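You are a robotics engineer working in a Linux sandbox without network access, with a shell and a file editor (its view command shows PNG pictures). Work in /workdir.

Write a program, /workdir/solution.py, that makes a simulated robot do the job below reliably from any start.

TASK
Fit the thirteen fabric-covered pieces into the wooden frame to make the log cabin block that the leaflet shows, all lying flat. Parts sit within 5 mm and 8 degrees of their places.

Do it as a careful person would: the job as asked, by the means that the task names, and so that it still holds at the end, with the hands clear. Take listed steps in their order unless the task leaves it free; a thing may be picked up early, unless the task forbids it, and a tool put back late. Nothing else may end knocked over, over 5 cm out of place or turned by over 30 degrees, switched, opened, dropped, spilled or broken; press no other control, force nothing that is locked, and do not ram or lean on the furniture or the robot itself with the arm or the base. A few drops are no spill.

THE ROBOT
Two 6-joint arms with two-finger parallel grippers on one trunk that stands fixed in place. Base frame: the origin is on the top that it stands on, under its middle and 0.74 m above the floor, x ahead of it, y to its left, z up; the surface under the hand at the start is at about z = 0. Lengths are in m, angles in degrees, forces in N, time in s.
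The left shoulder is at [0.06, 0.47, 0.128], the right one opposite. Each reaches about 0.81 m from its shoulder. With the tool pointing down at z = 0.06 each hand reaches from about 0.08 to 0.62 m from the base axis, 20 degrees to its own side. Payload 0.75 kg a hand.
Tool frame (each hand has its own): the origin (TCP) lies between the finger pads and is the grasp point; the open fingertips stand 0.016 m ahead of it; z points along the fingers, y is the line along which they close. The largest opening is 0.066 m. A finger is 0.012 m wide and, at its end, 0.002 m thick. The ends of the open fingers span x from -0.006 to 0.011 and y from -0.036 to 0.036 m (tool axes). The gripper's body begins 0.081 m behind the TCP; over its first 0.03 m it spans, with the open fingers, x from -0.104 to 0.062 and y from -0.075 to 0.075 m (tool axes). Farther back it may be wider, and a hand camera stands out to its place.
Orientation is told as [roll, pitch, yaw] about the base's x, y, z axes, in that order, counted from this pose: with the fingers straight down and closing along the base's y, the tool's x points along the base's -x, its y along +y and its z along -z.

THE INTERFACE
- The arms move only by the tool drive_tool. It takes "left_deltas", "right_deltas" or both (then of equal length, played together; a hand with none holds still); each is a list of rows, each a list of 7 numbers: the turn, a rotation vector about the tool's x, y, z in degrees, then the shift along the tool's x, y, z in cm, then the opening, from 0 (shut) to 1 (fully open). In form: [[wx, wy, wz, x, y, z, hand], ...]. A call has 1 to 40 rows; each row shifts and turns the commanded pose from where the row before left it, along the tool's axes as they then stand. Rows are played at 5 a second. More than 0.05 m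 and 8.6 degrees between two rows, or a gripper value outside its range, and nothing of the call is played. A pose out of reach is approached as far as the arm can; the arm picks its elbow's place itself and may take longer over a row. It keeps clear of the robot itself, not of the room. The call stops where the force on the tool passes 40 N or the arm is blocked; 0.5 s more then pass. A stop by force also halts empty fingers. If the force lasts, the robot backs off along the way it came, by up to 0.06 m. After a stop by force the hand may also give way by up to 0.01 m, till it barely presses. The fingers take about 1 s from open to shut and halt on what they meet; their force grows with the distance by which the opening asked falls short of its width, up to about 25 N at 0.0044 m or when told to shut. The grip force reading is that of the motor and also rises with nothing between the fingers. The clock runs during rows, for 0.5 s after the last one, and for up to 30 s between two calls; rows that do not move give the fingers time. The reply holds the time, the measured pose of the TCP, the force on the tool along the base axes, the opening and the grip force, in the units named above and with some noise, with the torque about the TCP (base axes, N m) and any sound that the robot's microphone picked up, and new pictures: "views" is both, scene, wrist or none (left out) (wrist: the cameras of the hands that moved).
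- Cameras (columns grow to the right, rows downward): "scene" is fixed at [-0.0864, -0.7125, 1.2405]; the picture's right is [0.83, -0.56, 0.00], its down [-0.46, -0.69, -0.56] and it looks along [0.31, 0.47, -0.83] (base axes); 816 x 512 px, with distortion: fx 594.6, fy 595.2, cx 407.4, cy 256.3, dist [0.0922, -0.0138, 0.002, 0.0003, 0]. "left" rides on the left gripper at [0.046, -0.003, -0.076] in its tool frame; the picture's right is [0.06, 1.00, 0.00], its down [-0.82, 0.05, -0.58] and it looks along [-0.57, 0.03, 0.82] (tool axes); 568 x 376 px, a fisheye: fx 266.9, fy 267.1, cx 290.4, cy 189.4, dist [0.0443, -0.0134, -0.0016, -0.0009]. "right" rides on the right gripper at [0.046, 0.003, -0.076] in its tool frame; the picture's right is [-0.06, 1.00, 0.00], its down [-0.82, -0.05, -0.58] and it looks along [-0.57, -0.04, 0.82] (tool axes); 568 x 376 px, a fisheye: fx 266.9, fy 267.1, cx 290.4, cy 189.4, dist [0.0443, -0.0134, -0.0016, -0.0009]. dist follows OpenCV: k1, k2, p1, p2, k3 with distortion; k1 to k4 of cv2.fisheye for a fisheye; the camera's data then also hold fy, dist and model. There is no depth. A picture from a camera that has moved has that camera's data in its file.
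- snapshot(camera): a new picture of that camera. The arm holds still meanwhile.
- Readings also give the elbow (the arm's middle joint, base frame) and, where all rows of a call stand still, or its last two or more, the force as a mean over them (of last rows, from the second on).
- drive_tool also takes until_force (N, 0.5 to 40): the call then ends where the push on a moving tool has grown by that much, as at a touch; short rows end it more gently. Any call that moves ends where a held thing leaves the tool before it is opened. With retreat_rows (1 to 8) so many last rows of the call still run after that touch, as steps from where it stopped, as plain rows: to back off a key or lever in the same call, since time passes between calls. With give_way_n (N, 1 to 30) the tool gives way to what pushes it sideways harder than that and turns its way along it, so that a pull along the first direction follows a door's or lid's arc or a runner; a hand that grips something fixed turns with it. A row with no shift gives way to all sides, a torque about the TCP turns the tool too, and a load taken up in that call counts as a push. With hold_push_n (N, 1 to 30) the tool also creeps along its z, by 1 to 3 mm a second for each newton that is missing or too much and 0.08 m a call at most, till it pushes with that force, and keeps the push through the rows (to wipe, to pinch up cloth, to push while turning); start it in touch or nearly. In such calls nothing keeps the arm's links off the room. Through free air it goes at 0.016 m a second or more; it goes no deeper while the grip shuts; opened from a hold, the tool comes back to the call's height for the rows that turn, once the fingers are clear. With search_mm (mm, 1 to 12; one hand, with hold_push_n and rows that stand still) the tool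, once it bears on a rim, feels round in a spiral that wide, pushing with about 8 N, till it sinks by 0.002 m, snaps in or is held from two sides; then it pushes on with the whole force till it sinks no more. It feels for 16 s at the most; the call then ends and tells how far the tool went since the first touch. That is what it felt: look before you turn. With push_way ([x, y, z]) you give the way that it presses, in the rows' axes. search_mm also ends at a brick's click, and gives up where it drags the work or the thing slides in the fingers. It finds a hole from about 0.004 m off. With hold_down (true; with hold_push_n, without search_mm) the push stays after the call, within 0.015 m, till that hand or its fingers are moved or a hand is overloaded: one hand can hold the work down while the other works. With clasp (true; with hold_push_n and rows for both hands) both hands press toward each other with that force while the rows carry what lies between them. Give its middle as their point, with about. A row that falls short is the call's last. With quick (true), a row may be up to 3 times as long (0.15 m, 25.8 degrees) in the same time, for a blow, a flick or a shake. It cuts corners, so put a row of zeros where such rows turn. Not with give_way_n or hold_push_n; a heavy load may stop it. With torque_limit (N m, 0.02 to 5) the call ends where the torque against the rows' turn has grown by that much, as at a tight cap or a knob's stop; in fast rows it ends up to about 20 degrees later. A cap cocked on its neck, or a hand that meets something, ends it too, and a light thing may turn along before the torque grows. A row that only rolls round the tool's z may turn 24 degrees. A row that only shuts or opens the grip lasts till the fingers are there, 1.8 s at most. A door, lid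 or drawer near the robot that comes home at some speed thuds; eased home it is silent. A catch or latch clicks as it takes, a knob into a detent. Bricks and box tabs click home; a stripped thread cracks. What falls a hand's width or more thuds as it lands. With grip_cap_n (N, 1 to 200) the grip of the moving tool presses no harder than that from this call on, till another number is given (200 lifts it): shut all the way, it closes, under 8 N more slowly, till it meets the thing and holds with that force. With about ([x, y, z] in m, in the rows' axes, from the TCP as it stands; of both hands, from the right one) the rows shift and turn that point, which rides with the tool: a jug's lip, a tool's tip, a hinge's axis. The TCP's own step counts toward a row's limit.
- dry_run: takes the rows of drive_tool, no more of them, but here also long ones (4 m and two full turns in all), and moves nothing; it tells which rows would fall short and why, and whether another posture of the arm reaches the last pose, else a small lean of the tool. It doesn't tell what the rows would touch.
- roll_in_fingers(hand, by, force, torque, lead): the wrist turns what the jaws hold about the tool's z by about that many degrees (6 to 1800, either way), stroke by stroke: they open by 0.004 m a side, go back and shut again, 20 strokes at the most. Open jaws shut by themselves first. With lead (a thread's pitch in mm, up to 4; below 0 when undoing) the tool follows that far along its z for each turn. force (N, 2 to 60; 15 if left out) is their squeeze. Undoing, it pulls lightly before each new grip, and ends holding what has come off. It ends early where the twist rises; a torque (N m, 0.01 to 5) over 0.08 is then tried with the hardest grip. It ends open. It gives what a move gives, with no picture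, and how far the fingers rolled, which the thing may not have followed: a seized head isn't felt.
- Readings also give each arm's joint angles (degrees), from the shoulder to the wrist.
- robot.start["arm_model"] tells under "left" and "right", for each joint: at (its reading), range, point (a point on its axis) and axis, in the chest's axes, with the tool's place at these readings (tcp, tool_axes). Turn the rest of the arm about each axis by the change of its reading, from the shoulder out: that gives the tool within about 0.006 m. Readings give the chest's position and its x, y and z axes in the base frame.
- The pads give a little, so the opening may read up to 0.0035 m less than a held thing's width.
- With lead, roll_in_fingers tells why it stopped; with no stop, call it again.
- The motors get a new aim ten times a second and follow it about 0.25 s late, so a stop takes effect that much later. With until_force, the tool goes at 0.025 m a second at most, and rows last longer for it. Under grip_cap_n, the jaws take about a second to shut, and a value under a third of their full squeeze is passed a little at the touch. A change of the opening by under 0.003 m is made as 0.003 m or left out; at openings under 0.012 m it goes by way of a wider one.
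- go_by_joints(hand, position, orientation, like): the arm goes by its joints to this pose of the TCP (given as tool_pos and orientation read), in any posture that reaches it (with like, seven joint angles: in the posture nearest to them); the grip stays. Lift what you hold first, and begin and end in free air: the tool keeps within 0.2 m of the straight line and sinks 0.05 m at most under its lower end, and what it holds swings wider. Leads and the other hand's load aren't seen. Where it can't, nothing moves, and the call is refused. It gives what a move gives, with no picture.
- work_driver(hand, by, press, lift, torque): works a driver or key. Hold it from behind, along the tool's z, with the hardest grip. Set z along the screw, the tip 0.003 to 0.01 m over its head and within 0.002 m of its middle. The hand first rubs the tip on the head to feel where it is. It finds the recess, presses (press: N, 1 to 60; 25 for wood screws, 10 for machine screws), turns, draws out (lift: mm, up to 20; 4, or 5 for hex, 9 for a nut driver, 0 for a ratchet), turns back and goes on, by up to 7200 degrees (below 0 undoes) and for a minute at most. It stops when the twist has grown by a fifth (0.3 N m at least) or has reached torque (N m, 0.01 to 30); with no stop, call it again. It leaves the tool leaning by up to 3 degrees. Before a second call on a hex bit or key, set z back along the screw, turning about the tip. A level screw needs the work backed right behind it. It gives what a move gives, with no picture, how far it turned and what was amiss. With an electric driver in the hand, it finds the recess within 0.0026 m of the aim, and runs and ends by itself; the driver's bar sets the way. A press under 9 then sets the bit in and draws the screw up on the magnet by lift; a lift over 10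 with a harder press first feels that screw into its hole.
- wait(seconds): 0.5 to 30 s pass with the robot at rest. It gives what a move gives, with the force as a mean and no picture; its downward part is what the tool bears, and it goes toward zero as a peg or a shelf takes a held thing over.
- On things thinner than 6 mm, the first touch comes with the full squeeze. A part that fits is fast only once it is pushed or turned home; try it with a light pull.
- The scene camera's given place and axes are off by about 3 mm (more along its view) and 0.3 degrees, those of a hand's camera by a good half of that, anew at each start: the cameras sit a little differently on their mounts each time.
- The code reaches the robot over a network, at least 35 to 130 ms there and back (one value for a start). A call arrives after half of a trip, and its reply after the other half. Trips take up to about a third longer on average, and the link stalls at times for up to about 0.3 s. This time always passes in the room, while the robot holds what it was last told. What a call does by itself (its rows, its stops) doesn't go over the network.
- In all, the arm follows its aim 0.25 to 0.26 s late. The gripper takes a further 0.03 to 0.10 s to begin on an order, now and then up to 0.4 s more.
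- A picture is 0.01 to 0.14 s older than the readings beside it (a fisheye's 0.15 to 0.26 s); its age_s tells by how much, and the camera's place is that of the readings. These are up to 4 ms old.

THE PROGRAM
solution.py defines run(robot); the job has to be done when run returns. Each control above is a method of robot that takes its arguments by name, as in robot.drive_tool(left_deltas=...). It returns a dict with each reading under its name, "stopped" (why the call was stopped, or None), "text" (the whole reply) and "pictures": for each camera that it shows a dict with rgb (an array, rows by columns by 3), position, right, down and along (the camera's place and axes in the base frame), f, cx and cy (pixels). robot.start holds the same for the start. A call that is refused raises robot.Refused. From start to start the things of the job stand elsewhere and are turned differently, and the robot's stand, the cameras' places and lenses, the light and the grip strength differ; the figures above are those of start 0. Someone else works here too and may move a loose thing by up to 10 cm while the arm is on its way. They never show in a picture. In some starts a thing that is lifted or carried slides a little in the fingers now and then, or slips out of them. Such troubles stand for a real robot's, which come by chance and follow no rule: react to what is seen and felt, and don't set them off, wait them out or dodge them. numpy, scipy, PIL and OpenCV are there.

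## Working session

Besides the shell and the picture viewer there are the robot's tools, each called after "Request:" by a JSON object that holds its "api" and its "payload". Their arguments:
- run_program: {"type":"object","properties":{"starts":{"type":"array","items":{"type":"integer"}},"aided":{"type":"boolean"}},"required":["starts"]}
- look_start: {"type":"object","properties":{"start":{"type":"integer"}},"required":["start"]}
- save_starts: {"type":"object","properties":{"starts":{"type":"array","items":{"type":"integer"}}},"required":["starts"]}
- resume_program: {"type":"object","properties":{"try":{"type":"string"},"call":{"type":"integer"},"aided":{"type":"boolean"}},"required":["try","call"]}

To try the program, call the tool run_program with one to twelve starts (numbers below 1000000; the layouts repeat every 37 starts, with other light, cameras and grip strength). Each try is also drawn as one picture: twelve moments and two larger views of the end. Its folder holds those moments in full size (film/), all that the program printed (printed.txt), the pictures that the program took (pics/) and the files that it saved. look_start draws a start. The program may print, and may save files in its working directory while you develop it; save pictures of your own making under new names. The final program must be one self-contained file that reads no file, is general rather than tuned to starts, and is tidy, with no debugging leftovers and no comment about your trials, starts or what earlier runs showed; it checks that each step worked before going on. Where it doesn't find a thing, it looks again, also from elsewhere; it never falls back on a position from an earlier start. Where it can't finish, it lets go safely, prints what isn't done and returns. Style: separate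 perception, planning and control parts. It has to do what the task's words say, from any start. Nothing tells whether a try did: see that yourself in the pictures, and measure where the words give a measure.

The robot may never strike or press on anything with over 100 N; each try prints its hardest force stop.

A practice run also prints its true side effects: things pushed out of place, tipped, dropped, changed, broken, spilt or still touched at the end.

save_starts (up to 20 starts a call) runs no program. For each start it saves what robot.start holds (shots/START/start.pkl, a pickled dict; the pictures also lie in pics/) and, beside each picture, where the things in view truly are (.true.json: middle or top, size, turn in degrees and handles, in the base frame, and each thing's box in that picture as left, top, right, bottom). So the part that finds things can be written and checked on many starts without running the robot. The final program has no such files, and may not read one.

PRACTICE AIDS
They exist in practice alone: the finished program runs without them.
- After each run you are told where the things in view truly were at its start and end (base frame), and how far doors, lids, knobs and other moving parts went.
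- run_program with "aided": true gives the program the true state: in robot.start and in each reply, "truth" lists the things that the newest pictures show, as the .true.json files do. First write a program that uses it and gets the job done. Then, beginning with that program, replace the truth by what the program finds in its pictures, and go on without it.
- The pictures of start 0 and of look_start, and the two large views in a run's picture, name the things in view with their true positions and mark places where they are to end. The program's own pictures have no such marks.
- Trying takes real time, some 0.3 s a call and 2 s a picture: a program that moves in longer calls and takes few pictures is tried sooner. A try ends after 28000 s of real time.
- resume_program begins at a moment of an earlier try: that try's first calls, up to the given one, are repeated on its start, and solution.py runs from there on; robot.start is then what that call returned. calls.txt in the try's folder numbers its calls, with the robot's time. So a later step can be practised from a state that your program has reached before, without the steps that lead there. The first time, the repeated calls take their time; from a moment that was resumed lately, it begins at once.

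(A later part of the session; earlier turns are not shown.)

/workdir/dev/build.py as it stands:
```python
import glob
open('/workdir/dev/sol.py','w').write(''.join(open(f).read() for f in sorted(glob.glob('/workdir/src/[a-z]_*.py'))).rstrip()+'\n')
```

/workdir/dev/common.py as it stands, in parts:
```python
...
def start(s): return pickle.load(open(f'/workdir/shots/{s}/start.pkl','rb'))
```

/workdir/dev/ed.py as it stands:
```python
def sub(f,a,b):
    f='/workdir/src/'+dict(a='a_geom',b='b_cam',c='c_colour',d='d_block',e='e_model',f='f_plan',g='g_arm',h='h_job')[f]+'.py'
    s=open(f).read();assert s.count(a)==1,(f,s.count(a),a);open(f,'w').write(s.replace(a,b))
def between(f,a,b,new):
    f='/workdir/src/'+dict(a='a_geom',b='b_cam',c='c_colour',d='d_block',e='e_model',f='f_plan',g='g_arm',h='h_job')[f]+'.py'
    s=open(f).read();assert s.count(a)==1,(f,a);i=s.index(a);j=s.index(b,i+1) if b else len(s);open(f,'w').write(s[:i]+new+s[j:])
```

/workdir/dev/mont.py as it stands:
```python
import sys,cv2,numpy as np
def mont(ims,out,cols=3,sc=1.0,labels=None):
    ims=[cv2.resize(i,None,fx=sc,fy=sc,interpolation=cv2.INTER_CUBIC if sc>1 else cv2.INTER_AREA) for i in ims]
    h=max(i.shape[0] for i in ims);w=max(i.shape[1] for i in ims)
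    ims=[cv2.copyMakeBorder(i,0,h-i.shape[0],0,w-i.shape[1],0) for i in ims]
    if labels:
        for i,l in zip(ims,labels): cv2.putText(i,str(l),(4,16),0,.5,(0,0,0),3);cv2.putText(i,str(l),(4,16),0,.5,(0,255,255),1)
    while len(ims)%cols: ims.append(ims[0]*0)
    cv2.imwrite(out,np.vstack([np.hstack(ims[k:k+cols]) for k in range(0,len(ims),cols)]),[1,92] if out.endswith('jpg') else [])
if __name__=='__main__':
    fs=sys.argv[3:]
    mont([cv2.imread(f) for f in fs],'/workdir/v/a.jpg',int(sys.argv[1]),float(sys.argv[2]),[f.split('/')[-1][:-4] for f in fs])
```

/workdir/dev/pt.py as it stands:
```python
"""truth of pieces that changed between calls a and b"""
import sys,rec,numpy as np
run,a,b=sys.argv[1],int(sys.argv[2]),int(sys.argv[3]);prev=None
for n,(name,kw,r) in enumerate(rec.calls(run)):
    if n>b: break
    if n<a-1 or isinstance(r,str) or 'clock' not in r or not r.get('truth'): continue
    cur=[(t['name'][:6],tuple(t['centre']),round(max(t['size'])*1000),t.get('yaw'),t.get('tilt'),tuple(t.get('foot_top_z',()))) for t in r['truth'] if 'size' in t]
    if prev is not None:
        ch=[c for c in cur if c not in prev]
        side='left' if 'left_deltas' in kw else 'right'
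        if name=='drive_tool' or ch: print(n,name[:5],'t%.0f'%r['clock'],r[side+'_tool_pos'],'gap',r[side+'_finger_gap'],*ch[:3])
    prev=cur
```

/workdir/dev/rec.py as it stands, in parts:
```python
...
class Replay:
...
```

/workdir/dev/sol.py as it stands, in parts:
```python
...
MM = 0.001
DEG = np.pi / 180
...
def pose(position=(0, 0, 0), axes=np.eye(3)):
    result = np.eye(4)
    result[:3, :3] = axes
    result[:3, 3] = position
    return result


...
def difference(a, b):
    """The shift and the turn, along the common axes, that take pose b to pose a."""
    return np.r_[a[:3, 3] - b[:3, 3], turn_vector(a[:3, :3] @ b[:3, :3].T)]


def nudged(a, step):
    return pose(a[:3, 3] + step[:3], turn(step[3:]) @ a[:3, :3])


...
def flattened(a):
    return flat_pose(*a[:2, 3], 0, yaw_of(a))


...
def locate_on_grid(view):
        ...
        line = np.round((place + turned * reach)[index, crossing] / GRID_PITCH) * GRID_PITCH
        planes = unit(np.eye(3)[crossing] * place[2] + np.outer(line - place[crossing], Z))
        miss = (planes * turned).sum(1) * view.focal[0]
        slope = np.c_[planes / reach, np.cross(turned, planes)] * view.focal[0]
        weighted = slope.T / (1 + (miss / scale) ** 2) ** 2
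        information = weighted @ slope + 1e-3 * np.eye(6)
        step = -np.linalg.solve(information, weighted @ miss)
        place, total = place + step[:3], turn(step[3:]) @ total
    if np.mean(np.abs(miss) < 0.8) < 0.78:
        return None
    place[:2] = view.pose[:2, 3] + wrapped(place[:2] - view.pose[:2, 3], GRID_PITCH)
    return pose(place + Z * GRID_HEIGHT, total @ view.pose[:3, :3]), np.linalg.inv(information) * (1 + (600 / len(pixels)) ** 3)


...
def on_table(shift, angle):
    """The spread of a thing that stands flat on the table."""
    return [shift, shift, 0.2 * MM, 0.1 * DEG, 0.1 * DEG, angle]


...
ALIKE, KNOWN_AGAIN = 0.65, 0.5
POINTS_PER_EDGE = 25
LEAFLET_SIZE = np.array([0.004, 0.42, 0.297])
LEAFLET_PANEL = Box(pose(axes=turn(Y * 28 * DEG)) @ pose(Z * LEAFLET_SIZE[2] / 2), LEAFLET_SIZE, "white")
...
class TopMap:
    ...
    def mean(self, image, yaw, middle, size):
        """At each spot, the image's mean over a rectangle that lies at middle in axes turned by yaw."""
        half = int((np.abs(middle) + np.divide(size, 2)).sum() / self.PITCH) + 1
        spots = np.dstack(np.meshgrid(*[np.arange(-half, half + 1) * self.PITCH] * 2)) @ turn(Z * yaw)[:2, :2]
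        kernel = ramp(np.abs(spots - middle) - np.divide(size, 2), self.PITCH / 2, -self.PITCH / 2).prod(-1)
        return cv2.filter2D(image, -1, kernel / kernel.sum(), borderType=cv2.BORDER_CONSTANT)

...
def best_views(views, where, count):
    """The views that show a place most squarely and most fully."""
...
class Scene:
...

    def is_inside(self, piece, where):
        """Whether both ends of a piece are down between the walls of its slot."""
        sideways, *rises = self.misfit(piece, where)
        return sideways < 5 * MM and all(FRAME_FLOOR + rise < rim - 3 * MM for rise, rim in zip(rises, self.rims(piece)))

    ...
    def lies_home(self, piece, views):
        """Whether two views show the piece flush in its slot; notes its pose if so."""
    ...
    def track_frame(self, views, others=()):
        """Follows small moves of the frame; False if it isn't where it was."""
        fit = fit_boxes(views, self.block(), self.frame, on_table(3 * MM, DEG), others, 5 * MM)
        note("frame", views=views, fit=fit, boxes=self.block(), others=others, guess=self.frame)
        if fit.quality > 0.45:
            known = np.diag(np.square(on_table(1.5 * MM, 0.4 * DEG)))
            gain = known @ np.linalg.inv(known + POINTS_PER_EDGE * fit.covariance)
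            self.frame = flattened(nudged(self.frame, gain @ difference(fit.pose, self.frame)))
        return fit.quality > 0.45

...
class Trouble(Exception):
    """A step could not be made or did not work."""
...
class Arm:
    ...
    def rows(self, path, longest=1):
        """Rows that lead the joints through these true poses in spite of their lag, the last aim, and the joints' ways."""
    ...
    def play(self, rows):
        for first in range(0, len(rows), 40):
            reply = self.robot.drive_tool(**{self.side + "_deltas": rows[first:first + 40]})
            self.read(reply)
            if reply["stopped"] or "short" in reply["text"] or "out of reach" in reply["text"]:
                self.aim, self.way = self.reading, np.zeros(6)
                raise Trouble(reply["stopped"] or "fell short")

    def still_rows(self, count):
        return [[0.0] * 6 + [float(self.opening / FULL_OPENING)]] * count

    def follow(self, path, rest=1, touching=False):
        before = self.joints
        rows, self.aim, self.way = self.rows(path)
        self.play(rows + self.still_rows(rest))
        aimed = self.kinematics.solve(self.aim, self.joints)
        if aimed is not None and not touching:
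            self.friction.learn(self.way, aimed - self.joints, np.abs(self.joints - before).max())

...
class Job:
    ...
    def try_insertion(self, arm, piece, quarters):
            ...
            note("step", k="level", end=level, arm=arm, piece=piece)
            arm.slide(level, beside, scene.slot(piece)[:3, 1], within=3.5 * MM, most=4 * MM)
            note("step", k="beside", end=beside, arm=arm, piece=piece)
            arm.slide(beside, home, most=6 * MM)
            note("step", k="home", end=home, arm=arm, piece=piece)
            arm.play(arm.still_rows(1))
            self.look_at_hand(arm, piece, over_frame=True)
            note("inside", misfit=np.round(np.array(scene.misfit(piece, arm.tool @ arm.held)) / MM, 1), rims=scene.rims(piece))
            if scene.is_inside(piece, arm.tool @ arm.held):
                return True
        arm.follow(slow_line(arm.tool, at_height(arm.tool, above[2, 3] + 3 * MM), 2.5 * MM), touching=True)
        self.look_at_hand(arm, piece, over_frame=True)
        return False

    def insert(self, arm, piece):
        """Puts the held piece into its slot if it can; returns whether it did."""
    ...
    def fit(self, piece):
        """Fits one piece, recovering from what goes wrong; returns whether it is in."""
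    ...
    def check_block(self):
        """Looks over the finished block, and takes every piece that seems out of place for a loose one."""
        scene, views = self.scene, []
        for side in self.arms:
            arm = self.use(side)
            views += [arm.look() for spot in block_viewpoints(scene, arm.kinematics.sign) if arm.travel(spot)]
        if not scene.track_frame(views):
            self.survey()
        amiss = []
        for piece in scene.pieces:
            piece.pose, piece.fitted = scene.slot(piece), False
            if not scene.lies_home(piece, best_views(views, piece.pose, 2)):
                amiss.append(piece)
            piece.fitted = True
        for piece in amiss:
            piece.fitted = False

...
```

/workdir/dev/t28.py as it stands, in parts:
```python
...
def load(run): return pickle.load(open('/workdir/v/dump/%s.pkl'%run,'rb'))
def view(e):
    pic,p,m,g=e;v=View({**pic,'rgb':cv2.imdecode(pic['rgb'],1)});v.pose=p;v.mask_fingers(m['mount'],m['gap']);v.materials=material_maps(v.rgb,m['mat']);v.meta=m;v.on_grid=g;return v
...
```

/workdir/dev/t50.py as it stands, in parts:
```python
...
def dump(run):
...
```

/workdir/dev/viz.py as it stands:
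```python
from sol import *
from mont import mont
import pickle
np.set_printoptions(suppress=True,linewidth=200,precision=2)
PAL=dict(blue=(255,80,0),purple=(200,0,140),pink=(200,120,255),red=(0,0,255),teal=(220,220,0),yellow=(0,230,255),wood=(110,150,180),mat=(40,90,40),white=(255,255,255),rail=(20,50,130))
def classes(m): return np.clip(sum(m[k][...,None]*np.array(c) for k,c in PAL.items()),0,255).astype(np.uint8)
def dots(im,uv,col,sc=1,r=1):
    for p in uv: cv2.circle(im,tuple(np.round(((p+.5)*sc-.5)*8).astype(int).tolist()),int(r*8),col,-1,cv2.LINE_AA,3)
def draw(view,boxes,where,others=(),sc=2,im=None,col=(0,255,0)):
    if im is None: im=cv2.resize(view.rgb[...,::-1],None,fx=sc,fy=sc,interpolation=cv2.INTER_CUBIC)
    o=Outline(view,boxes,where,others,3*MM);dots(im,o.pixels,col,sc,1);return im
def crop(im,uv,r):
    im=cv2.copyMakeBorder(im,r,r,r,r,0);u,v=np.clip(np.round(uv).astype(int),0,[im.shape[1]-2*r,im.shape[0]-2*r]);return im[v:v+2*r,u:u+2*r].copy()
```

```bash
cd /workdir/dev; python3 - <<'E'
from ed import *
sub('b','''    if np.mean(np.abs(miss) < 0.8) < 0.78:
        return None
''','''    covariance = np.linalg.inv(information) * (1 + (600 / len(pixels)) ** 3)
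    if np.mean(np.abs(miss) < 0.8) < 0.78 or np.diag(covariance)[:3].max() > (2.5 * MM) ** 2:
        return None
''')
sub('b','''total @ view.pose[:3, :3]), np.linalg.inv(information) * (1 + (600 / len(pixels)) ** 3)''','''total @ view.pose[:3, :3]), covariance''')
E
python3 build.py; python3 t51.py; cd ..; grep -h -B1 -A0 "" /dev/null; for s in 11 12 17; do echo == $s; n=$(grep "result piece=red" runs/016_start$s/notes.txt | head -1 | cut -d' ' -f1); dev/show 016_start$s $n 2000 | grep -v plan | cut -c1-120 | head -34; done
```

```text
0 20 loc 0 ok 0 move [0. 0. 0. 0.]
150 8 loc 0 ok 0 move [0. 0. 0. 0.]
200 36 loc 0 ok 0 move [0. 0. 0. 0.]
300 73 loc 33 ok 33 move [0.29 0.67 1.12 1.19]
400 168 loc 155 ok 155 move [0.29 0.71 1.39 2.1 ]
600 340 loc 340 ok 338 move [0.31 0.76 2.06 2.54]
900 758 loc 757 ok 757 move [0.31 0.89 2.33 3.14]
1500 1102 loc 1099 ok 1099 move [0.31 0.88 2.25 4.56]
015_start41 116 right 2141 z97 inn [ 3.1  3.4 -0.5  0.1  0.2  0. ] sd [0.2 0.2 0.1 0.1 0.  0. ] move [ 2.7  3.4 -0.3]
016_start11 42 left 1957 z97 inn [ 1.2  3.9  0.  -0.1 -0.1  0.1] sd [0.2 0.2 0.2 0.  0.1 0. ] move [ 1.4  3.7 -0.1]
016_start12 115 right 2430 z97 inn [-2.8 -3.1 -0.5 -0.   0.4 -0.1] sd [0.1 0.1 0.1 0.  0.  0. ] move [-3.3 -3.1 -0.5]
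016_start14 41 left 2136 z98 inn [-1.3 -3.8 -0.1 -0.2 -0.2  0. ] sd [0.2 0.1 0.1 0.  0.  0. ] move [-1.1 -4.  -0.2]
016_start16 110 right 2253 z98 inn [-2.3 -2.6 -0.5 -0.1 -0.1 -0.1] sd [0.1 0.2 0.1 0.  0.  0. ] move [-2.1 -2.8 -0.5]
016_start18 102 left 3514 z97 inn [-0.6  5.3  0.9 -0.5 -0.3 -0. ] sd [0.2 0.1 0.1 0.  0.1 0. ] move [-0.2  4.5  0.8]
016_start41 135 right 1674 z97 inn [ 3.6  2.3 -0.2  0.2  0.1 -0. ] sd [0.2 0.2 0.1 0.  0.  0. ] move [ 3.4  2.5 -0.1]
== 11
652 t973 frame q0.88 n737 g11 [ 0.0  0.6  0.0| 0.27 -0.17 -0.38]
652 t973 home q0.44 n4 g11 [-0.9 -0.5 -0.3|-0.31  0.20  0.13] c0.94 l0.98
652 t973 result piece=red 1 misfit=[ 0.9 -0.2 -0.3]
668 t1007 frame q0.85 n1478 g1111 [-0.0  0.2 -0.2| 0.25 -0.11  0.18]
668 t1007 home q0.94 n195 g11 [ 0.3  0.2 -0.3|-0.41  0.05 -0.00] c0.00 l0.94
668 t1007 home q1.00 n76 g11 [-0.3  0.4 -0.1|-0.21 -0.12 -0.10] c0.00 l0.97
668 t1007 home q0.94 n51 g11 [-0.2 -0.1 -0.2|-0.20 -0.01 -0.06] c0.81 l0.87
668 t1007 home q0.91 n113 g11 [-0.0  0.2 -0.6|-0.84 -0.01 -0.11] c0.86 l0.91
668 t1007 home q0.84 n48 g11 [ 0.7  1.4 -0.6| 0.11  3.71  0.99] c0.93 l0.91
668 t1007 home q0.90 n15 g11 [-0.1  0.4  0.2|-0.23  1.20 -0.36] c0.84 l0.96
668 t1007 home q0.94 n14 g11 [-0.7 -0.1  0.1| 0.50 -0.13 -1.21] c0.86 l0.82
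668 t1007 home q0.61 n7 g11 [ 0.4  0.9 -0.3|-0.68 -0.39  1.13] c0.95 l0.92
668 t1007 home q0.94 n18 g11 [-0.9  1.1 -0.2| 0.09  0.61  0.09] c0.95 l0.95
668 t1007 home q0.61 n6 g11 [-0.3  1.3  0.0| 0.70 -0.14  0.26] c0.96 l0.94
668 t1007 home q1.00 n22 g11 [ 0.7  0.7 -0.7| 0.75  0.64 -0.62] c0.92 l0.92
668 t1007 home q0.65 n6 g11 [ 0.1  0.8 -0.1|-0.20 -0.08  0.29] c0.96 l0.94
668 t1007 home q0.45 n4 g11 [ 1.4  0.5 -0.1| 0.03  0.03  0.71] c1.00 l0.96
675 t1030 frame q0.70 n494 g11 [-0.4  0.4 -0.1| 0.05 -0.13 -0.24]
675 t1030 home q0.99 n135 g11 [-0.1  0.5 -0.1|-0.86  0.00  0.10] c0.97 l0.94
675 t1030 result piece=blue 7 misfit=[ 0.8 -0.1 -0.1]
680 t1043 frame q0.73 n481 g11 [ 0.3 -0.3 -0.3|-0.05 -0.16  0.14]
680 t1043 home q0.94 n75 g11 [ 0.1  0.6 -0.8| 1.22  0.22 -0.08] c0.98 l0.98
680 t1043 result piece=blue 6 misfit=[ 0.5 -1.  -0.5]
685 t1060 frame q0.83 n575 g11 [-0.4  0.7  0.1|-0.23 -0.11 -0.03]
685 t1060 home q0.62 n39 g11 [ 0.4  0.8 -2.0| 1.72  1.18  0.08] c0.83 l0.96
685 t1060 result piece=purple 5 misfit=[ 0.6 -3.3 -0.7]
699 t1085 frame q0.84 n1629 g1111 [ 0.5 -0.9 -0.2| 0.04 -0.19  0.19]
699 t1085 home q0.95 n107 g11 [ 1.4  0.1  0.5| 0.12  3.56  2.52] c0.93 l0.96
699 t1085 home q1.00 n94 g11 [ 0.2  0.4 -0.6| 0.21 -0.42 -0.14] c0.97 l0.98
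699 t1085 home q0.94 n39 g11 [-0.3  0.0 -0.3|-0.17 -0.06  0.14] c0.82 l0.82
699 t1085 home q0.98 n103 g11 [-0.5  0.5 -0.6|-0.52 -0.51 -0.34] c0.81 l0.81
699 t1085 home q0.90 n50 g11 [-0.3  0.6 -0.8| 0.15  1.81  0.37] c0.91 l0.93
699 t1085 home q0.93 n11 g11 [ 0.0  0.5 -0.5|-0.23  0.67 -0.08] c0.84 l0.94
699 t1085 home q0.93 n11 g11 [-1.0 -0.1 -0.3| 0.70 -0.11 -1.30] c0.85 l0.80
== 12
657 t1017 frame q0.88 n728 g11 [-0.2  0.1 -0.1| 0.19  0.05 -0.11]
657 t1017 home q0.45 n4 g11 [-0.8 -1.3 -0.0|-0.11  0.12  0.13] c1.00 l0.98
657 t1017 result piece=red 1 misfit=[ 1.3 -0.  -0.1]
673 t1051 frame q0.83 n1453 g1111 [-0.2  0.4 -0.2| 0.22 -0.05  0.16]
673 t1051 home q0.91 n163 g11 [-0.4  0.6 -0.7|-0.62 -0.27 -0.50] c0.00 l0.95
673 t1051 home q1.00 n75 g11 [ 0.0  0.0  0.7|-0.62 -0.01 -0.16] c0.00 l0.98
673 t1051 home q0.98 n36 g11 [-0.2  0.5 -0.3| 0.05 -0.30  0.13] c0.90 l0.98
673 t1051 home q1.00 n88 g11 [ 0.4  0.0 -0.1|-1.39  0.19  0.04] c0.54 l0.97
673 t1051 home q0.82 n46 g11 [ 0.6  0.6 -0.4|-0.32  4.11  2.21] c0.93 l0.90
673 t1051 home q0.93 n26 g11 [-0.6  0.2  0.5|-0.30  1.11 -0.87] c0.84 l0.96
673 t1051 home q0.90 n9 g11 [ 0.8 -0.1 -0.3| 0.69 -0.34 -0.80] c0.93 l0.95
673 t1051 home q0.82 n8 g11 [-0.9  0.6 -0.0|-0.75  0.02 -0.22] c0.97 l0.96
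673 t1051 home q0.97 n37 g11 [-0.5  1.0  0.2| 0.23  0.37  0.24] c0.98 l0.98
673 t1051 home q0.45 n4 g11 [-1.2  0.8 -0.1|-0.08  1.22 -0.32] c0.97 l0.97
673 t1051 home q0.98 n23 g11 [-0.5  0.4 -0.8| 0.55  0.56 -1.14] c0.91 l0.98
673 t1051 home q0.65 n6 g11 [ 0.9  0.8  0.1|-0.11 -0.52 -0.10] c1.00 l0.96
673 t1051 home q0.56 n5 g11 [ 0.9  1.5  0.2| 0.14 -0.10 -0.22] c1.00 l0.98
680 t1074 frame q0.69 n433 g11 [-0.4  0.4  0.3| 0.13 -0.11 -0.12]
680 t1074 home q0.99 n133 g11 [-0.6  0.3  0.6|-0.38 -0.18 -0.00] c0.97 l0.83
680 t1074 result piece=blue 7 misfit=[0.7 0.9 0.3]
685 t1088 frame q0.77 n500 g11 [ 0.3 -0.1 -0.1| 0.03 -0.20  0.21]
685 t1088 home q0.93 n77 g11 [ 0.0  0.8 -0.2| 1.16 -0.22 -0.12] c0.97 l0.97
685 t1088 result piece=blue 6 misfit=[ 0.8  0.1 -0.5]
690 t1104 frame q0.86 n579 g11 [-0.4  0.9  0.1|-0.08 -0.07 -0.17]
690 t1104 home q0.90 n40 g11 [ 6.8  0.8 -1.3| 1.80  1.46  0.03] c0.94 l0.97
690 t1104 piece q0.82 n38 g11 [-0.5  0.1 -1.1| 2.10  1.35 -0.36] c0.87 l0.97
690 t1104 result piece=purple 5 misfit=[ 0.7 -2.6  0.3]
704 t1131 frame q0.82 n1578 g1111 [ 0.5 -0.8 -0.1| 0.11 -0.11  0.20]
704 t1131 home q1.00 n121 g11 [-0.8  0.1  0.2| 0.06 -1.05 -0.55] c0.94 l0.97
704 t1131 home q1.00 n95 g11 [ 0.2  0.5 -0.5| 0.34  0.04 -0.11] c0.97 l0.98
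704 t1131 home q0.99 n35 g11 [-0.4  0.4 -0.8|-0.13 -0.08  0.02] c0.86 l0.98
704 t1131 home q0.95 n100 g11 [ 0.2  0.3 -0.5|-0.86  0.72  0.29] c0.11 l0.95
704 t1131 home q0.90 n61 g11 [ 0.0  0.2 -0.1|-0.12  1.79  0.51] c0.94 l0.91
704 t1131 home q0.88 n26 g11 [-0.4  0.1 -0.3|-0.27  0.24 -0.74] c0.83 l0.96
== 17
612 t950 frame q0.84 n687 g11 [ 0.0 -0.0 -0.3|-0.09 -0.07  0.17]
612 t950 home q0.34 n3 g11 [-1.7 -1.2 -0.5|-0.01 -0.33  0.07] c0.96 l0.98
612 t950 result piece=red 1 misfit=[ 1.7 -0.5 -0.5]
628 t983 frame q0.84 n1483 g1111 [ 0.2 -0.2 -0.4| 0.08 -0.10  0.13]
628 t983 home q0.99 n163 g11 [-0.2  0.2 -0.4|-1.66 -0.06  0.28] c0.00 l0.95
628 t983 home q1.00 n115 g11 [-0.0  0.5 -0.7|-0.16 -0.04 -0.11] c0.00 l0.97
628 t983 home q0.99 n43 g11 [-0.3  0.2 -0.4| 0.13 -0.16  0.27] c0.78 l0.96
628 t983 home q1.00 n91 g11 [-0.1  0.2 -0.5|-0.97  0.44  0.15] c0.00 l0.94
628 t983 home q0.93 n52 g11 [ 1.0  0.7 -0.8|-0.20  3.33  1.73] c0.94 l0.93
628 t983 home q0.93 n66 g11 [ 0.5  0.1 -0.0|-0.12  0.93 -0.05] c0.84 l0.96
628 t983 home q0.89 n12 g11 [ 0.8 -0.1 -0.1| 0.38 -0.31 -0.64] c0.93 l0.95
628 t983 home q0.86 n11 g11 [-2.2  0.5 -0.3|-0.45  0.25  0.10] c0.98 l0.94
628 t983 home q0.91 n9 g11 [-0.9  1.2 -0.2| 0.19  0.21 -0.18] c0.98 l0.97
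628 t983 home q0.60 n5 g11 [ 0.0  0.9  0.1|-0.19  0.64  0.32] c0.98 l0.96
628 t983 home q1.00 n15 g11 [ 1.1  0.8 -0.5| 0.98  1.10 -1.04] c0.92 l0.96
628 t983 home q0.36 n3 g11 [-2.5  0.8 -0.0|-0.25  0.24  0.36] c0.96 l0.92
628 t983 home q0.62 n6 g11 [ 1.2  1.1 -0.2| 0.18 -0.34  1.16] c1.00 l0.98
633 t999 frame q0.59 n411 g11 [-0.4 -0.3  0.0| 0.13 -0.08 -0.05]
633 t999 home q0.99 n135 g11 [-0.0 -0.5  0.2| 0.66 -0.26  0.10] c0.93 l0.94
633 t999 result piece=blue 7 misfit=[ 0.8 -0.2  0.6]
640 t1021 frame q0.69 n370 g11 [ 0.5  0.2 -0.5| 0.02 -0.18  0.19]
640 t1021 home q0.97 n81 g11 [-0.2  0.8 -0.2| 0.68  0.04 -0.18] c0.95 l0.97
640 t1021 result piece=blue 6 misfit=[ 0.9 -0.2 -0.1]
648 t1045 frame q0.69 n426 g11 [ 0.5 -0.1 -0.0| 0.13  0.19 -0.15]
648 t1045 home q0.79 n61 g11 [ 0.2  0.6 -0.7| 0.06  0.03  0.17] c0.83 l0.97
648 t1045 result piece=pink 5 misfit=[ 0.8 -0.7 -0.6]
653 t1059 frame q0.87 n614 g11 [-0.8 -0.5  0.0| 0.28 -0.03  0.01]
653 t1059 home q0.97 n64 g11 [-0.3 -0.3  0.9| 0.01 -0.05  0.05] c0.90 l0.95
653 t1059 result piece=purple 5 misfit=[0.3 0.8 0.9]
669 t1093 frame q0.84 n1644 g1111 [ 0.3  0.6 -0.3| 0.09 -0.12  0.01]
669 t1093 home q0.95 n113 g11 [ 1.0  0.3 -0.1| 0.12  4.08  2.85] c0.98 l0.96
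669 t1093 home q1.00 n116 g11 [ 0.0  0.7 -0.8|-0.09 -0.19 -0.15] c0.00 l0.97
669 t1093 home q0.98 n35 g11 [-0.1  0.2 -0.3| 0.22 -0.06  0.17] c0.83 l0.95
669 t1093 home q0.94 n89 g11 [-0.3  0.3 -0.7|-0.89  0.56  0.29] c0.00 l0.94
```

```bash
cd /workdir; dev/show 016_start24 305 330 | cut -c1-140; (cd dev; python3 pt.py 016_start24 313 326 | cut -c1-160); dev/show 016_start14 262 300 "step (above|dipped|pushed)"| cut -c1-140;  (cd dev; python3 pt.py 016_start14 270 280 | cut -c1-200); dev/show 016_start16 468 490 | cut -c1-140;  (cd dev; python3 pt.py 016_start16 476 482 | cut -c1-200)
```

```text
305 t467 plan yellow 4 right direct 0 lean 0 along 0.00 twist 0 roll 12
308 t469 piece q0.99 n162 g11 [-0.6  0.2 -0.1| 2.06 -0.18 -0.13] c0.94 l0.97
311 t473 near q0.96 n0 g1 [ 0.1 -0.1 -0.0| 0.00  0.00 -0.04]
315 t478 shut gap=0.0248
316 t480 trouble piece=yellow 4 why=it sits askew in the fingers
326 t494 put down [ 0.5  0.8  1.5| 0.40 -0.19 -0.02] at=[444. -83.  10.]
330 t500 plan yellow 4 right direct 1 lean 0 along 0.00 twist 0 roll 0

313 drive t476 [0.1237, -0.1254, 0.0243] gap 0.0374
314 drive t477 [0.1237, -0.1256, 0.0239] gap 0.0248
315 drive t478 [0.1236, -0.1256, 0.0239] gap 0.0248
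316 drive t480 [0.1242, -0.1266, 0.0799] gap 0.0248 ('long f', (0.122, -0.128, 0.066), 100, 74.0, 0, (0.056, 0.076))
317 drive t481 [0.1243, -0.1264, 0.0803] gap 0.0248 ('long f', (0.123, -0.128, 0.066), 100, 74.0, 0, (0.056, 0.077))
319 drive t487 [0.4253, -0.0898, 0.0796] gap 0.0248 ('long f', (0.426, -0.092, 0.065), 100, 89.0, 11, (0.052, 0.077)) ('log ca', (0.585, 0.011, 0.133), 420, -90
320 drive t489 [0.4276, -0.0886, 0.046] gap 0.0248 ('long f', (0.429, -0.091, 0.031), 100, 89.0, 12, (0.018, 0.043))
321 drive t490 [0.4286, -0.0879, 0.0291] gap 0.0248 ('long f', (0.43, -0.091, 0.014), 100, 89.0, 12, (0.002, 0.027))
322 drive t491 [0.4277, -0.0887, 0.0268] gap 0.0248 ('long f', (0.429, -0.091, 0.012), 100, 89.0, 12, (0.0, 0.024))
323 drive t492 [0.4278, -0.0887, 0.0268] gap 0.0248
324 drive t493 [0.4279, -0.0887, 0.0268] gap 0.0245
325 drive t494 [0.4279, -0.0886, 0.0268] gap 0.0245
326 drive t494 [0.428, -0.0885, 0.0267] gap 0.0245 ('long f', (0.43, -0.091, 0.012), 100, 89.0, 12, (0.0, 0.024))
262 t416 frame q0.88 n129 g1 [-0.8  1.4 -0.0| 0.01 -0.04 -0.01]
262 t416 held q0.90 n0 g1 [ 1.4  0.0 -1.1|-0.10 -0.80 -0.26] hand [ 0.0  0.1 21.0| 0.11 23.12  0.46]
264 t418 frame q0.91 n65 g1 [ 0.0 -5.6  0.0|-0.02 -0.01 -0.01]
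264 t418 held q0.90 n0 g1 [-0.1 -0.0  0.1|-0.12  0.05  0.07] hand [ 0.1  0.1 20.8| 0.01 23.17  0.41]
274 t432 step level [-2.7 -0.6  1.1| 0.39  0.42 -0.00] F[-4.  2.  4.]
275 t434 step beside [-0.9 -2.1 -0.1| 0.05  0.10  0.27] F[ 15. -12.   0.]
276 t435 step home [-1.9 -2.6  0.4|-0.33  0.08  0.12] F[ 1. -2.  4.]
278 t436 frame q0.89 n56 g1 [-0.1 -1.8 -0.1| 0.01 -0.02 -0.21]
278 t436 held q0.88 n0 g1 [ 3.1  0.3 -2.8| 0.27 -2.17 -0.65] hand [-1.7  0.3 24.7|-0.22 21.00  1.13]
278 t436 inside misfit=[5.3 3.7 8.6]
280 t439 frame q0.86 n53 g1 [ 0.3  2.0  0.1| 0.01  0.03 -0.32]
280 t439 held q0.90 n0 g1 [-2.4 -0.3  2.4|-0.20  2.43  0.46] hand [-0.3  0.1 21.5|-0.12 23.42  0.64]
282 t441 frame q0.84 n58 g1 [-0.0 -4.7 -0.0|-0.01 -0.01 -0.21]
282 t441 held q0.89 n0 g1 [ 0.2  0.1 -0.2|-0.17 -0.07 -0.13] hand [-0.4  0.2 21.8| 0.06 23.35  0.73]
293 t455 step level [-4.2 -2.4  2.2| 0.19  0.68  0.36] F[-0. -2.  4.]
294 t457 step beside [-1.5 -3.3  0.7|-0.05  0.07  0.30] F[ 14. -12.  -0.]
298 t461 step home [-3.4 -2.3  0.8| 0.02  0.37  0.15] F[-4.  0.  6.]
300 t462 frame q0.90 n56 g1 [ 0.2 -1.2  0.1| 0.03 -0.03 -0.41]
300 t462 held q0.84 n0 g1 [-1.5 -0.2  0.9|-0.23  2.44 -0.09] hand [ 0.6  0.0 20.3| 0.07 25.80  0.81]
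300 t462 inside misfit=[ 2.7 10.9  6.4]

270 drive t428 [0.3558, 0.0564, 0.0533] gap 0.0236 ('long f', (0.355, 0.067, 0.042), 125, -89.0, 5, (0.027, 0.057)) ('long f', (0.313, -0.006, 0.023), 125, 1.0, 14, (0.01, 0.036)) ('large ', (0.34, -0
271 drive t429 [0.3551, 0.0545, 0.0522] gap 0.0236 ('block ', (0.312, 0.067, 0.01), 211, -90.0, 0, (0.0, 0.02)) ('long f', (0.354, 0.065, 0.041), 125, -89.0, 4, (0.026, 0.055)) ('long f', (0.313, -0.0
272 drive t430 [0.3565, 0.0556, 0.0493] gap 0.0236 ('long f', (0.355, 0.065, 0.037), 125, -89.0, 0, (0.027, 0.048)) ('long f', (0.313, -0.008, 0.023), 125, 0.0, 19, (0.01, 0.037)) ('small ', (0.34, 0.
273 drive t431 [0.3569, 0.0559, 0.0488] gap 0.0236 ('long f', (0.355, 0.065, 0.036), 125, -89.0, 1, (0.026, 0.047)) ('long f', (0.313, -0.008, 0.023), 125, 0.0, 18, (0.01, 0.036))
274 drive t432 [0.359, 0.056, 0.0485] gap 0.0236 ('long f', (0.357, 0.065, 0.036), 125, -89.0, 1, (0.026, 0.047)) ('long f', (0.313, -0.008, 0.023), 125, 0.0, 17, (0.01, 0.036)) ('log ca', (0.645, 0.0
275 drive t434 [0.3645, 0.0573, 0.0474] gap 0.0236 ('long f', (0.363, 0.066, 0.035), 125, -89.0, 1, (0.024, 0.046)) ('long f', (0.313, -0.008, 0.021), 125, 0.0, 8, (0.01, 0.033)) ('long f', (0.388, 0.
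276 drive t435 [0.3641, 0.0583, 0.0433] gap 0.0236 ('long f', (0.362, 0.067, 0.031), 125, -89.0, 1, (0.02, 0.043)) ('long f', (0.313, -0.008, 0.02), 125, 0.0, 0, (0.01, 0.03))
277 drive t436 [0.3641, 0.0583, 0.043] gap 0.0236 ('long f', (0.362, 0.067, 0.031), 125, -89.0, 1, (0.019, 0.042))
279 drive t439 [0.3647, 0.0581, 0.0621] gap 0.0236 ('long f', (0.363, 0.066, 0.05), 125, -89.0, 2, (0.038, 0.062))
470 t703 frame q0.85 n232 g1 [-0.7 -1.3 -0.1| 0.15 -0.20  0.03]
470 t703 held q0.91 n0 g1 [ 1.7  0.0 -1.6|-0.03 -1.32  0.02] hand [-3.4  0.5 20.9| 0.12 12.70 -0.87]
472 t704 frame q0.80 n193 g1 [ 0.3  0.2 -0.3| 0.13 -0.16  0.17]
472 t704 held q0.92 n0 g1 [ 0.5  0.0 -0.5|-0.03 -0.38  0.01] hand [-3.8  0.6 21.5| 0.12 12.32 -0.88]
472 t704 step above [ 0.2 -0.7  0.9|-0.08 -0.20  0.03] F[-1. -1.  4.]
473 t707 step dipped [ 0.4 -0.8  0.0|-0.11 -0.05  0.15] F[-0. -1.  3.]
474 t708 step pushed [ 0.8 -0.2  0.3|-0.03 -0.05  0.19] F[-6. 10. -1.]
475 t710 step level [ 0.2 -0.5 -0.6|-0.05  0.22  0.04] F[  6. -11.  -2.]
476 t712 step beside [ 1.5 -1.3 -0.6|-0.27 -0.04 -0.09] F[  6. -12.  -2.]
479 t715 step home [ 3.5 -1.8  0.9|-0.21 -0.51  0.05] F[ 2. -1.  5.]
481 t715 frame q0.83 n188 g0 [-0.3 -0.1 -0.3| 0.06 -0.24 -0.01]
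481 t715 held q0.90 n0 g0 [ 0.5 -0.1 -0.5|-0.03 -0.60  0.03] hand [-4.2  0.5 22.1| 0.11 11.72 -0.92]
481 t715 inside misfit=[4.9 7.3 6.3]
488 t721 frame q0.87 n574 g11 [ 0.4  0.1 -0.2| 0.16 -0.24  0.01]
488 t721 home q0.99 n47 g11 [-0.7  0.4 -0.7| 0.69 -0.70 -0.77] c0.99 l0.97
488 t721 result piece=teal 2 misfit=[ 1.  -0.4 -1. ]
490 t728 plan white 2 left direct 1 lean 0 along 0.00 twist 0 roll 0

476 drive t712 [0.2923, 0.0568, 0.0526] gap 0.0236 ('short ', (0.297, 0.048, 0.038), 50, 2.0, 2, (0.026, 0.049))
477 drive t713 [0.2932, 0.057, 0.0506] gap 0.0236 ('short ', (0.297, 0.049, 0.036), 50, 2.0, 2, (0.025, 0.047))
478 drive t714 [0.294, 0.0568, 0.0485] gap 0.0236 ('short ', (0.298, 0.048, 0.034), 50, 2.0, 2, (0.023, 0.045))
479 drive t715 [0.2942, 0.0566, 0.0481] gap 0.0236 ('short ', (0.298, 0.048, 0.033), 50, 2.0, 2, (0.022, 0.044)) ('long f', (0.299, 0.073, 0.02), 100, 2.0, 0, (0.01, 0.03))
480 drive t715 [0.2944, 0.0566, 0.0468] gap 0.0236 ('short ', (0.298, 0.048, 0.032), 50, 2.0, 2, (0.021, 0.043))
482 drive t717 [0.2932, 0.0554, 0.0465] gap 0.0313 ('short ', (0.299, 0.048, 0.02), 50, 2.0, 0, (0.01, 0.03)) ('long f', (0.299, 0.074, 0.02), 100, 2.0, 0, (0.01, 0.03))
```

```bash
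cd /workdir; rm -f v/a.jpg; python3 dev/mont.py 2 0.8 runs/016_start14/n26[24]_frame.jpg runs/016_start14/n28[02]_frame.jpg; python3 - <<'E'
import re,glob
for f in sorted(glob.glob('runs/01[56]*/notes.txt')):
    plan=''
    for l in open(f):
        if ' plan ' in l: plan=l.split(' plan ')[1].strip().replace('-cell piece','')
        m=re.match(r'(\d+) t\d+ frame q([\d.]+) n(\d+) g(\d+) \[([^\]]*)\]',l)
        if m:
            v=[float(x) for x in re.findall(r'-?\d+\.\d+',m[5])]
            if max(abs(v[0]),abs(v[1]))>2.5 or abs(v[5])>1.2: print(f[5:16],m[1],m[2],m[3],m[4],v[:2],v[5],plan[:40])
E
```

```text
015_start39 55 0.96 55 1 [-0.2, -3.1] -0.21 blue 7 left direct 1 lean -16 along 0.00
015_start39 237 0.71 95 1 [2.8, 0.0] -0.17 pink 5 right direct 1 lean 0 along 0.00 
015_start39 257 0.85 296 11 [-3.5, 0.4] 0.2 pink 5 right direct 1 lean 0 along 0.00 
015_start40 176 0.78 32 0 [-2.7, 0.4] 0.2 pink 5 left direct 1 lean -8 along 0.00 
015_start41 395 0.77 52 1 [0.2, -4.2] -0.27 purple 5 right direct 1 lean 0 along 0.0
015_start41 402 0.84 384 11 [-0.1, 3.5] -0.12 purple 5 right direct 1 lean 0 along 0.0
015_start44 120 0.81 37 1 [1.0, 2.7] -0.56 blue 7 left direct 1 lean 0 along -0.20 
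015_start44 281 0.74 43 1 [0.5, -5.0] 0.09 purple 5 right direct 1 lean -24 along 0
015_start45 304 0.71 48 1 [-0.1, -3.6] 0.1 purple 5 right direct 1 lean 0 along 0.0
015_start45 327 0.81 104 1 [3.1, 0.4] -0.03 purple 4 right direct 1 lean 8 along 0.0
015_start45 676 0.68 531 10 [2.1, 3.4] 0.27 red 1 right direct 1 lean -8 along 0.00 
015_start45 692 0.81 1424 1111 [-0.7, -4.0] -0.15 red 1 right direct 1 lean -8 along 0.00 
016_start11 161 0.56 25 1 [-0.1, -2.6] -0.48 pink 6 right direct 1 lean 0 along 0.00 
016_start14 66 0.72 21 1 [0.7, 3.0] -0.12 blue 7 left direct 1 lean 0 along 0.00 t
016_start14 264 0.91 65 1 [0.0, -5.6] -0.01 purple 5 right direct 1 lean -24 along 0
016_start14 282 0.84 58 1 [-0.0, -4.7] -0.21 purple 5 right direct 1 lean -24 along 0
016_start14 534 0.47 105 1 [-4.0, 0.2] -0.4 teal 2 left direct 1 lean -16 along 0.00
016_start14 536 0.79 183 1 [3.7, 0.0] -0.1 teal 2 left direct 1 lean -16 along 0.00
016_start14 550 0.52 119 1 [-2.8, 0.5] -0.26 teal 2 left direct 1 lean -16 along 0.00
016_start14 552 0.70 163 1 [2.7, -0.3] -0.15 teal 2 left direct 1 lean -16 along 0.00
016_start14 566 0.53 111 1 [-4.3, -0.2] -0.74 teal 2 left direct 1 lean -16 along 0.00
016_start14 568 0.83 190 1 [3.4, 0.2] 0.16 teal 2 left direct 1 lean -16 along 0.00
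016_start17 134 0.69 21 1 [0.2, -3.3] -0.24 blue 7 right direct 1 lean -8 along 0.00
016_start17 330 0.86 445 11 [0.6, 3.3] 0.08 purple 4 right direct 1 lean 8 along 0.0
016_start18 515 0.39 242 10 [-5.9, -11.4] 0.42 teal 2 right direct 1 lean -24 along 0.0
016_start23 89 0.88 23 1 [0.5, -3.2] -0.6 blue 7 right direct 1 lean -24 along 0.0
016_start23 157 0.76 44 1 [-0.3, -2.8] -0.49 pink 6 right direct 1 lean 0 along 0.00 
016_start23 201 0.62 86 1 [2.6, -0.0] -0.2 pink 5 right direct 1 lean 0 along 0.00 
016_start23 254 0.82 36 1 [0.2, -3.4] 0.14 purple 5 right direct 1 lean 0 along 0.0
016_start23 436 0.75 172 1 [2.6, 0.0] 0.49 teal 2 right direct 1 lean 8 along 0.00 
016_start41 89 0.84 28 1 [0.6, -3.2] -0.34 blue 7 left direct 1 lean -24 along 0.00
016_start41 210 0.69 88 1 [2.7, 0.1] -0.29 pink 5 right direct 1 lean 0 along 0.00 
016_start41 231 0.82 289 11 [-3.1, 0.1] 0.16 pink 5 right direct 1 lean 0 along 0.00 
```

View /workdir/v/a.jpg

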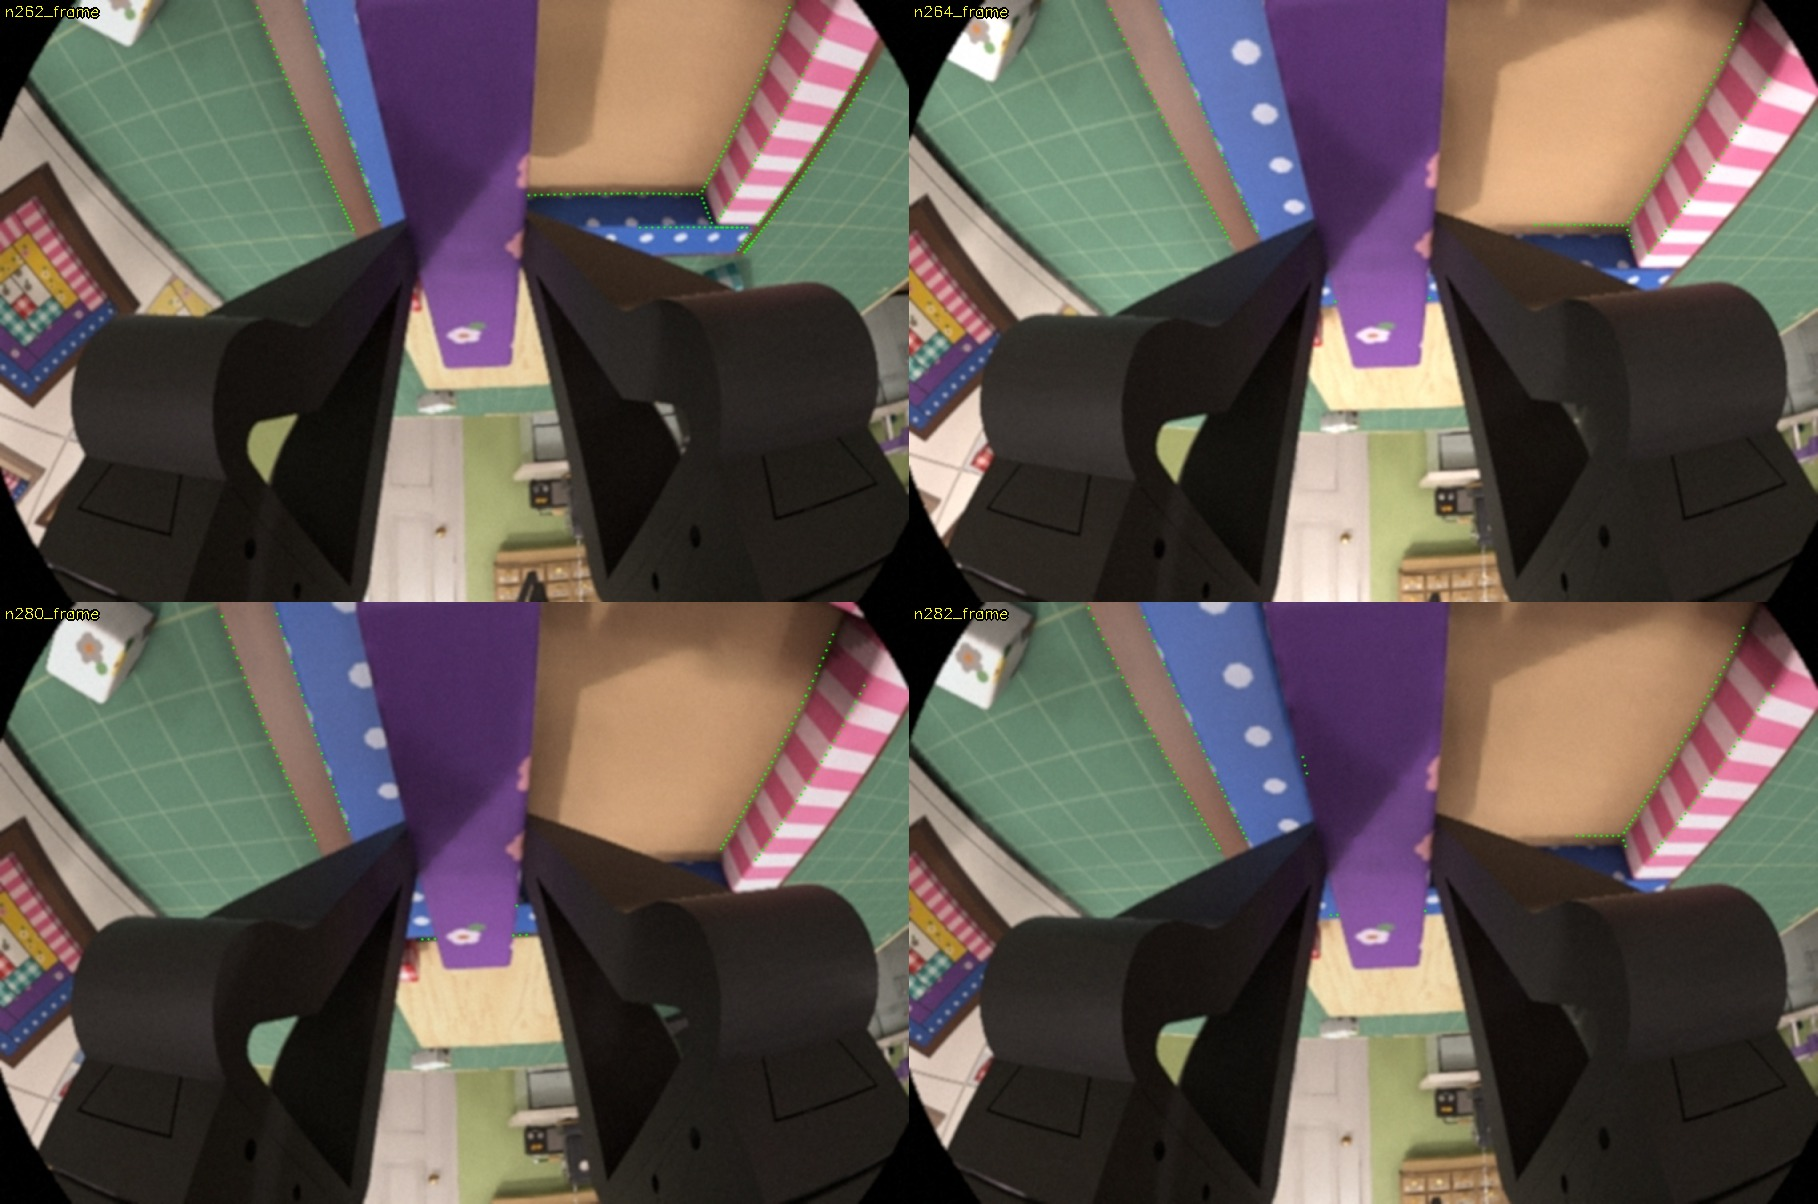

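```bash
cd /workdir/dev; cat > t52.py <<'E'
import sys,rec,importlib.util,pickle,numpy as np
spec=importlib.util.spec_from_file_location('old','/workdir/v/sol_016.py');old=importlib.util.module_from_spec(spec);sys.modules['old']=old;spec.loader.exec_module(old)
run=sys.argv[1];r=rec.Replay(run);out=[]
def note(tag,**k):
    if tag=='frame': out.append((r.n,len(k['views']),k['fit'],k['guess'],[t for t in r.truth if 'frame' in t['name']]))
old.note=note
try: old.run(r)
except rec.End as e: print(e)
pickle.dump([(n,v,f.pose,f.covariance,f.quality,f.support,g,t) for n,v,f,g,t in out],open('/workdir/v/fr_%s.pkl'%run,'wb'))
E
time ( (python3 t52.py 016_start14; python3 t52.py 016_start41) & (python3 t52.py 016_start23; python3 t52.py 016_start17); wait)
```

```text
Trying again with the blue 6-cell piece: it is not where it was expected.
Trying again with the red 1-cell piece: it needs another grip.
Trying again with the blue 7-cell piece: it no longer lies under the hand.
Trying again with the blue 7-cell piece: it is not where it was expected.
real	5m4.246s
user	9m55.871s
sys	0m1.407s
```

```bash
cd /workdir/dev; cat > t53.py <<'E'
from viz import *
import glob
D={f:pickle.load(open(f,'rb')) for f in sorted(glob.glob('/workdir/v/fr_016*.pkl'))}
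def flt(L,k,sh,an):
    fr=L[0][6];est=[]
    for n,v,p,C,q,s,g,t in L:
        if q>.45:
            known=np.diag(np.square(on_table(sh*MM,an*DEG)));G=known@np.linalg.inv(known+k*C);fr=flattened(nudged(fr,G@difference(p,fr)))
        est.append(fr)
    return est
for k,sh,an in((25,1.5,.4),(50,1.5,.4),(100,1.5,.4),(200,1.5,.4),(400,1.5,.4),(800,1.5,.4),(1600,1.5,.4),(1e7,1.5,.4)):
    E=[]
    for f,L in D.items():
        est=flt(L,k,sh,an);tr=np.array([l[7][0]['centre'][:2] if l[7] else [np.nan]*2 for l in L]);two=np.array([l[1]>1 for l in L]);raw=np.array([l[2][:2,3] for l in L])
        off=np.nanmedian((raw-tr)[two],0);e=(np.array([x[:2,3] for x in est])-tr-off)/MM
        ok=np.array([l[4]>.55 for l in L])&~two&np.isfinite(e[:,0]);E.append(np.abs(e[ok]).max(1))
    E=np.concatenate(E);print(k,len(E),np.percentile(E,[50,90,97,100]))
E
python3 t53.py
```

```text
25 165 [0.67 1.68 2.13 3.24]
50 165 [0.64 1.52 2.   3.16]
100 165 [0.59 1.45 1.83 2.91]
200 165 [0.59 1.4  1.69 2.39]
400 165 [0.6  1.32 1.9  2.01]
800 165 [0.56 1.17 1.92 2.64]
1600 165 [0.53 1.19 1.88 2.92]
10000000.0 165 [0.98 4.17 5.16 5.16]
```

```bash
cd /workdir/dev; python3 - <<'E'
from ed import *
sub('d','POINTS_PER_EDGE = 25\n','')
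sub('d','''        """Follows small moves of the frame; False if it isn't where it was."""''','''        """Follows small moves of the frame; False if it isn't where it was.

        The points of an edge err together, as at a shadow, so the fit counts for far less than their number.
        """''')
sub('d','known + POINTS_PER_EDGE * fit.covariance','known + 300 * fit.covariance')
sub('d','''    def is_inside(self, piece, where):''','''    def is_inside(self, piece, where, play=5 * MM):''')
sub('d','return sideways < 5 * MM and','return sideways < play and')
sub('h','if scene.is_inside(piece, arm.tool @ arm.held):','if scene.is_inside(piece, arm.tool @ arm.held, 7 * MM):')
sub('h','''            if not scene.lies_home(piece, best_views(views, piece.pose, 2)):''','''            if not any(scene.lies_home(piece, pair) for pair in itertools.combinations(best_views(views, piece.pose, 4), 2)):''')
E
python3 build.py
cat >> wrap.py <<'E'
def inject(robot,p,seed,most):
    """Practice only: lets go of held pieces on the way."""
    rng=np.random.default_rng(seed);follow=sol.Arm.follow;left=[most];seen={}
    def f(self,path,rest=1,touching=False):
        if self.held is not None and self.grips and not touching and len(path)>3 and left[0]>0 and np.linalg.norm((path[-1]-self.tool)[:3,3])>.015 and rng.random()<p:
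            left[0]-=1;k=int(rng.integers(2,len(path)+1));rows,self.aim,self.way=self.rows(path[:k])
            for r in rows[-3:]: r[6]=.5
            self.play(rows);self.play(self.still_rows(1));self.aim,self.way=self.reading,np.zeros(6)
            raise sol.Trouble('injected slip')
        return follow(self,path,rest,touching)
    sol.Arm.follow=f
E
cat > ../solution.py <<'E'
import sys; sys.path.insert(0,'/workdir/dev'); import wrap
def run(robot):
    wrap.inject(robot,0.12,int(robot.start['left_tool_pos'][0]*1e4+robot.start['right_tool_pos'][2]*1e6),5)
    wrap.run(robot)
E
cd ..; cp dev/sol.py v/sol_017.py; cp -r src v/src_017
```

```text
(no output)
```

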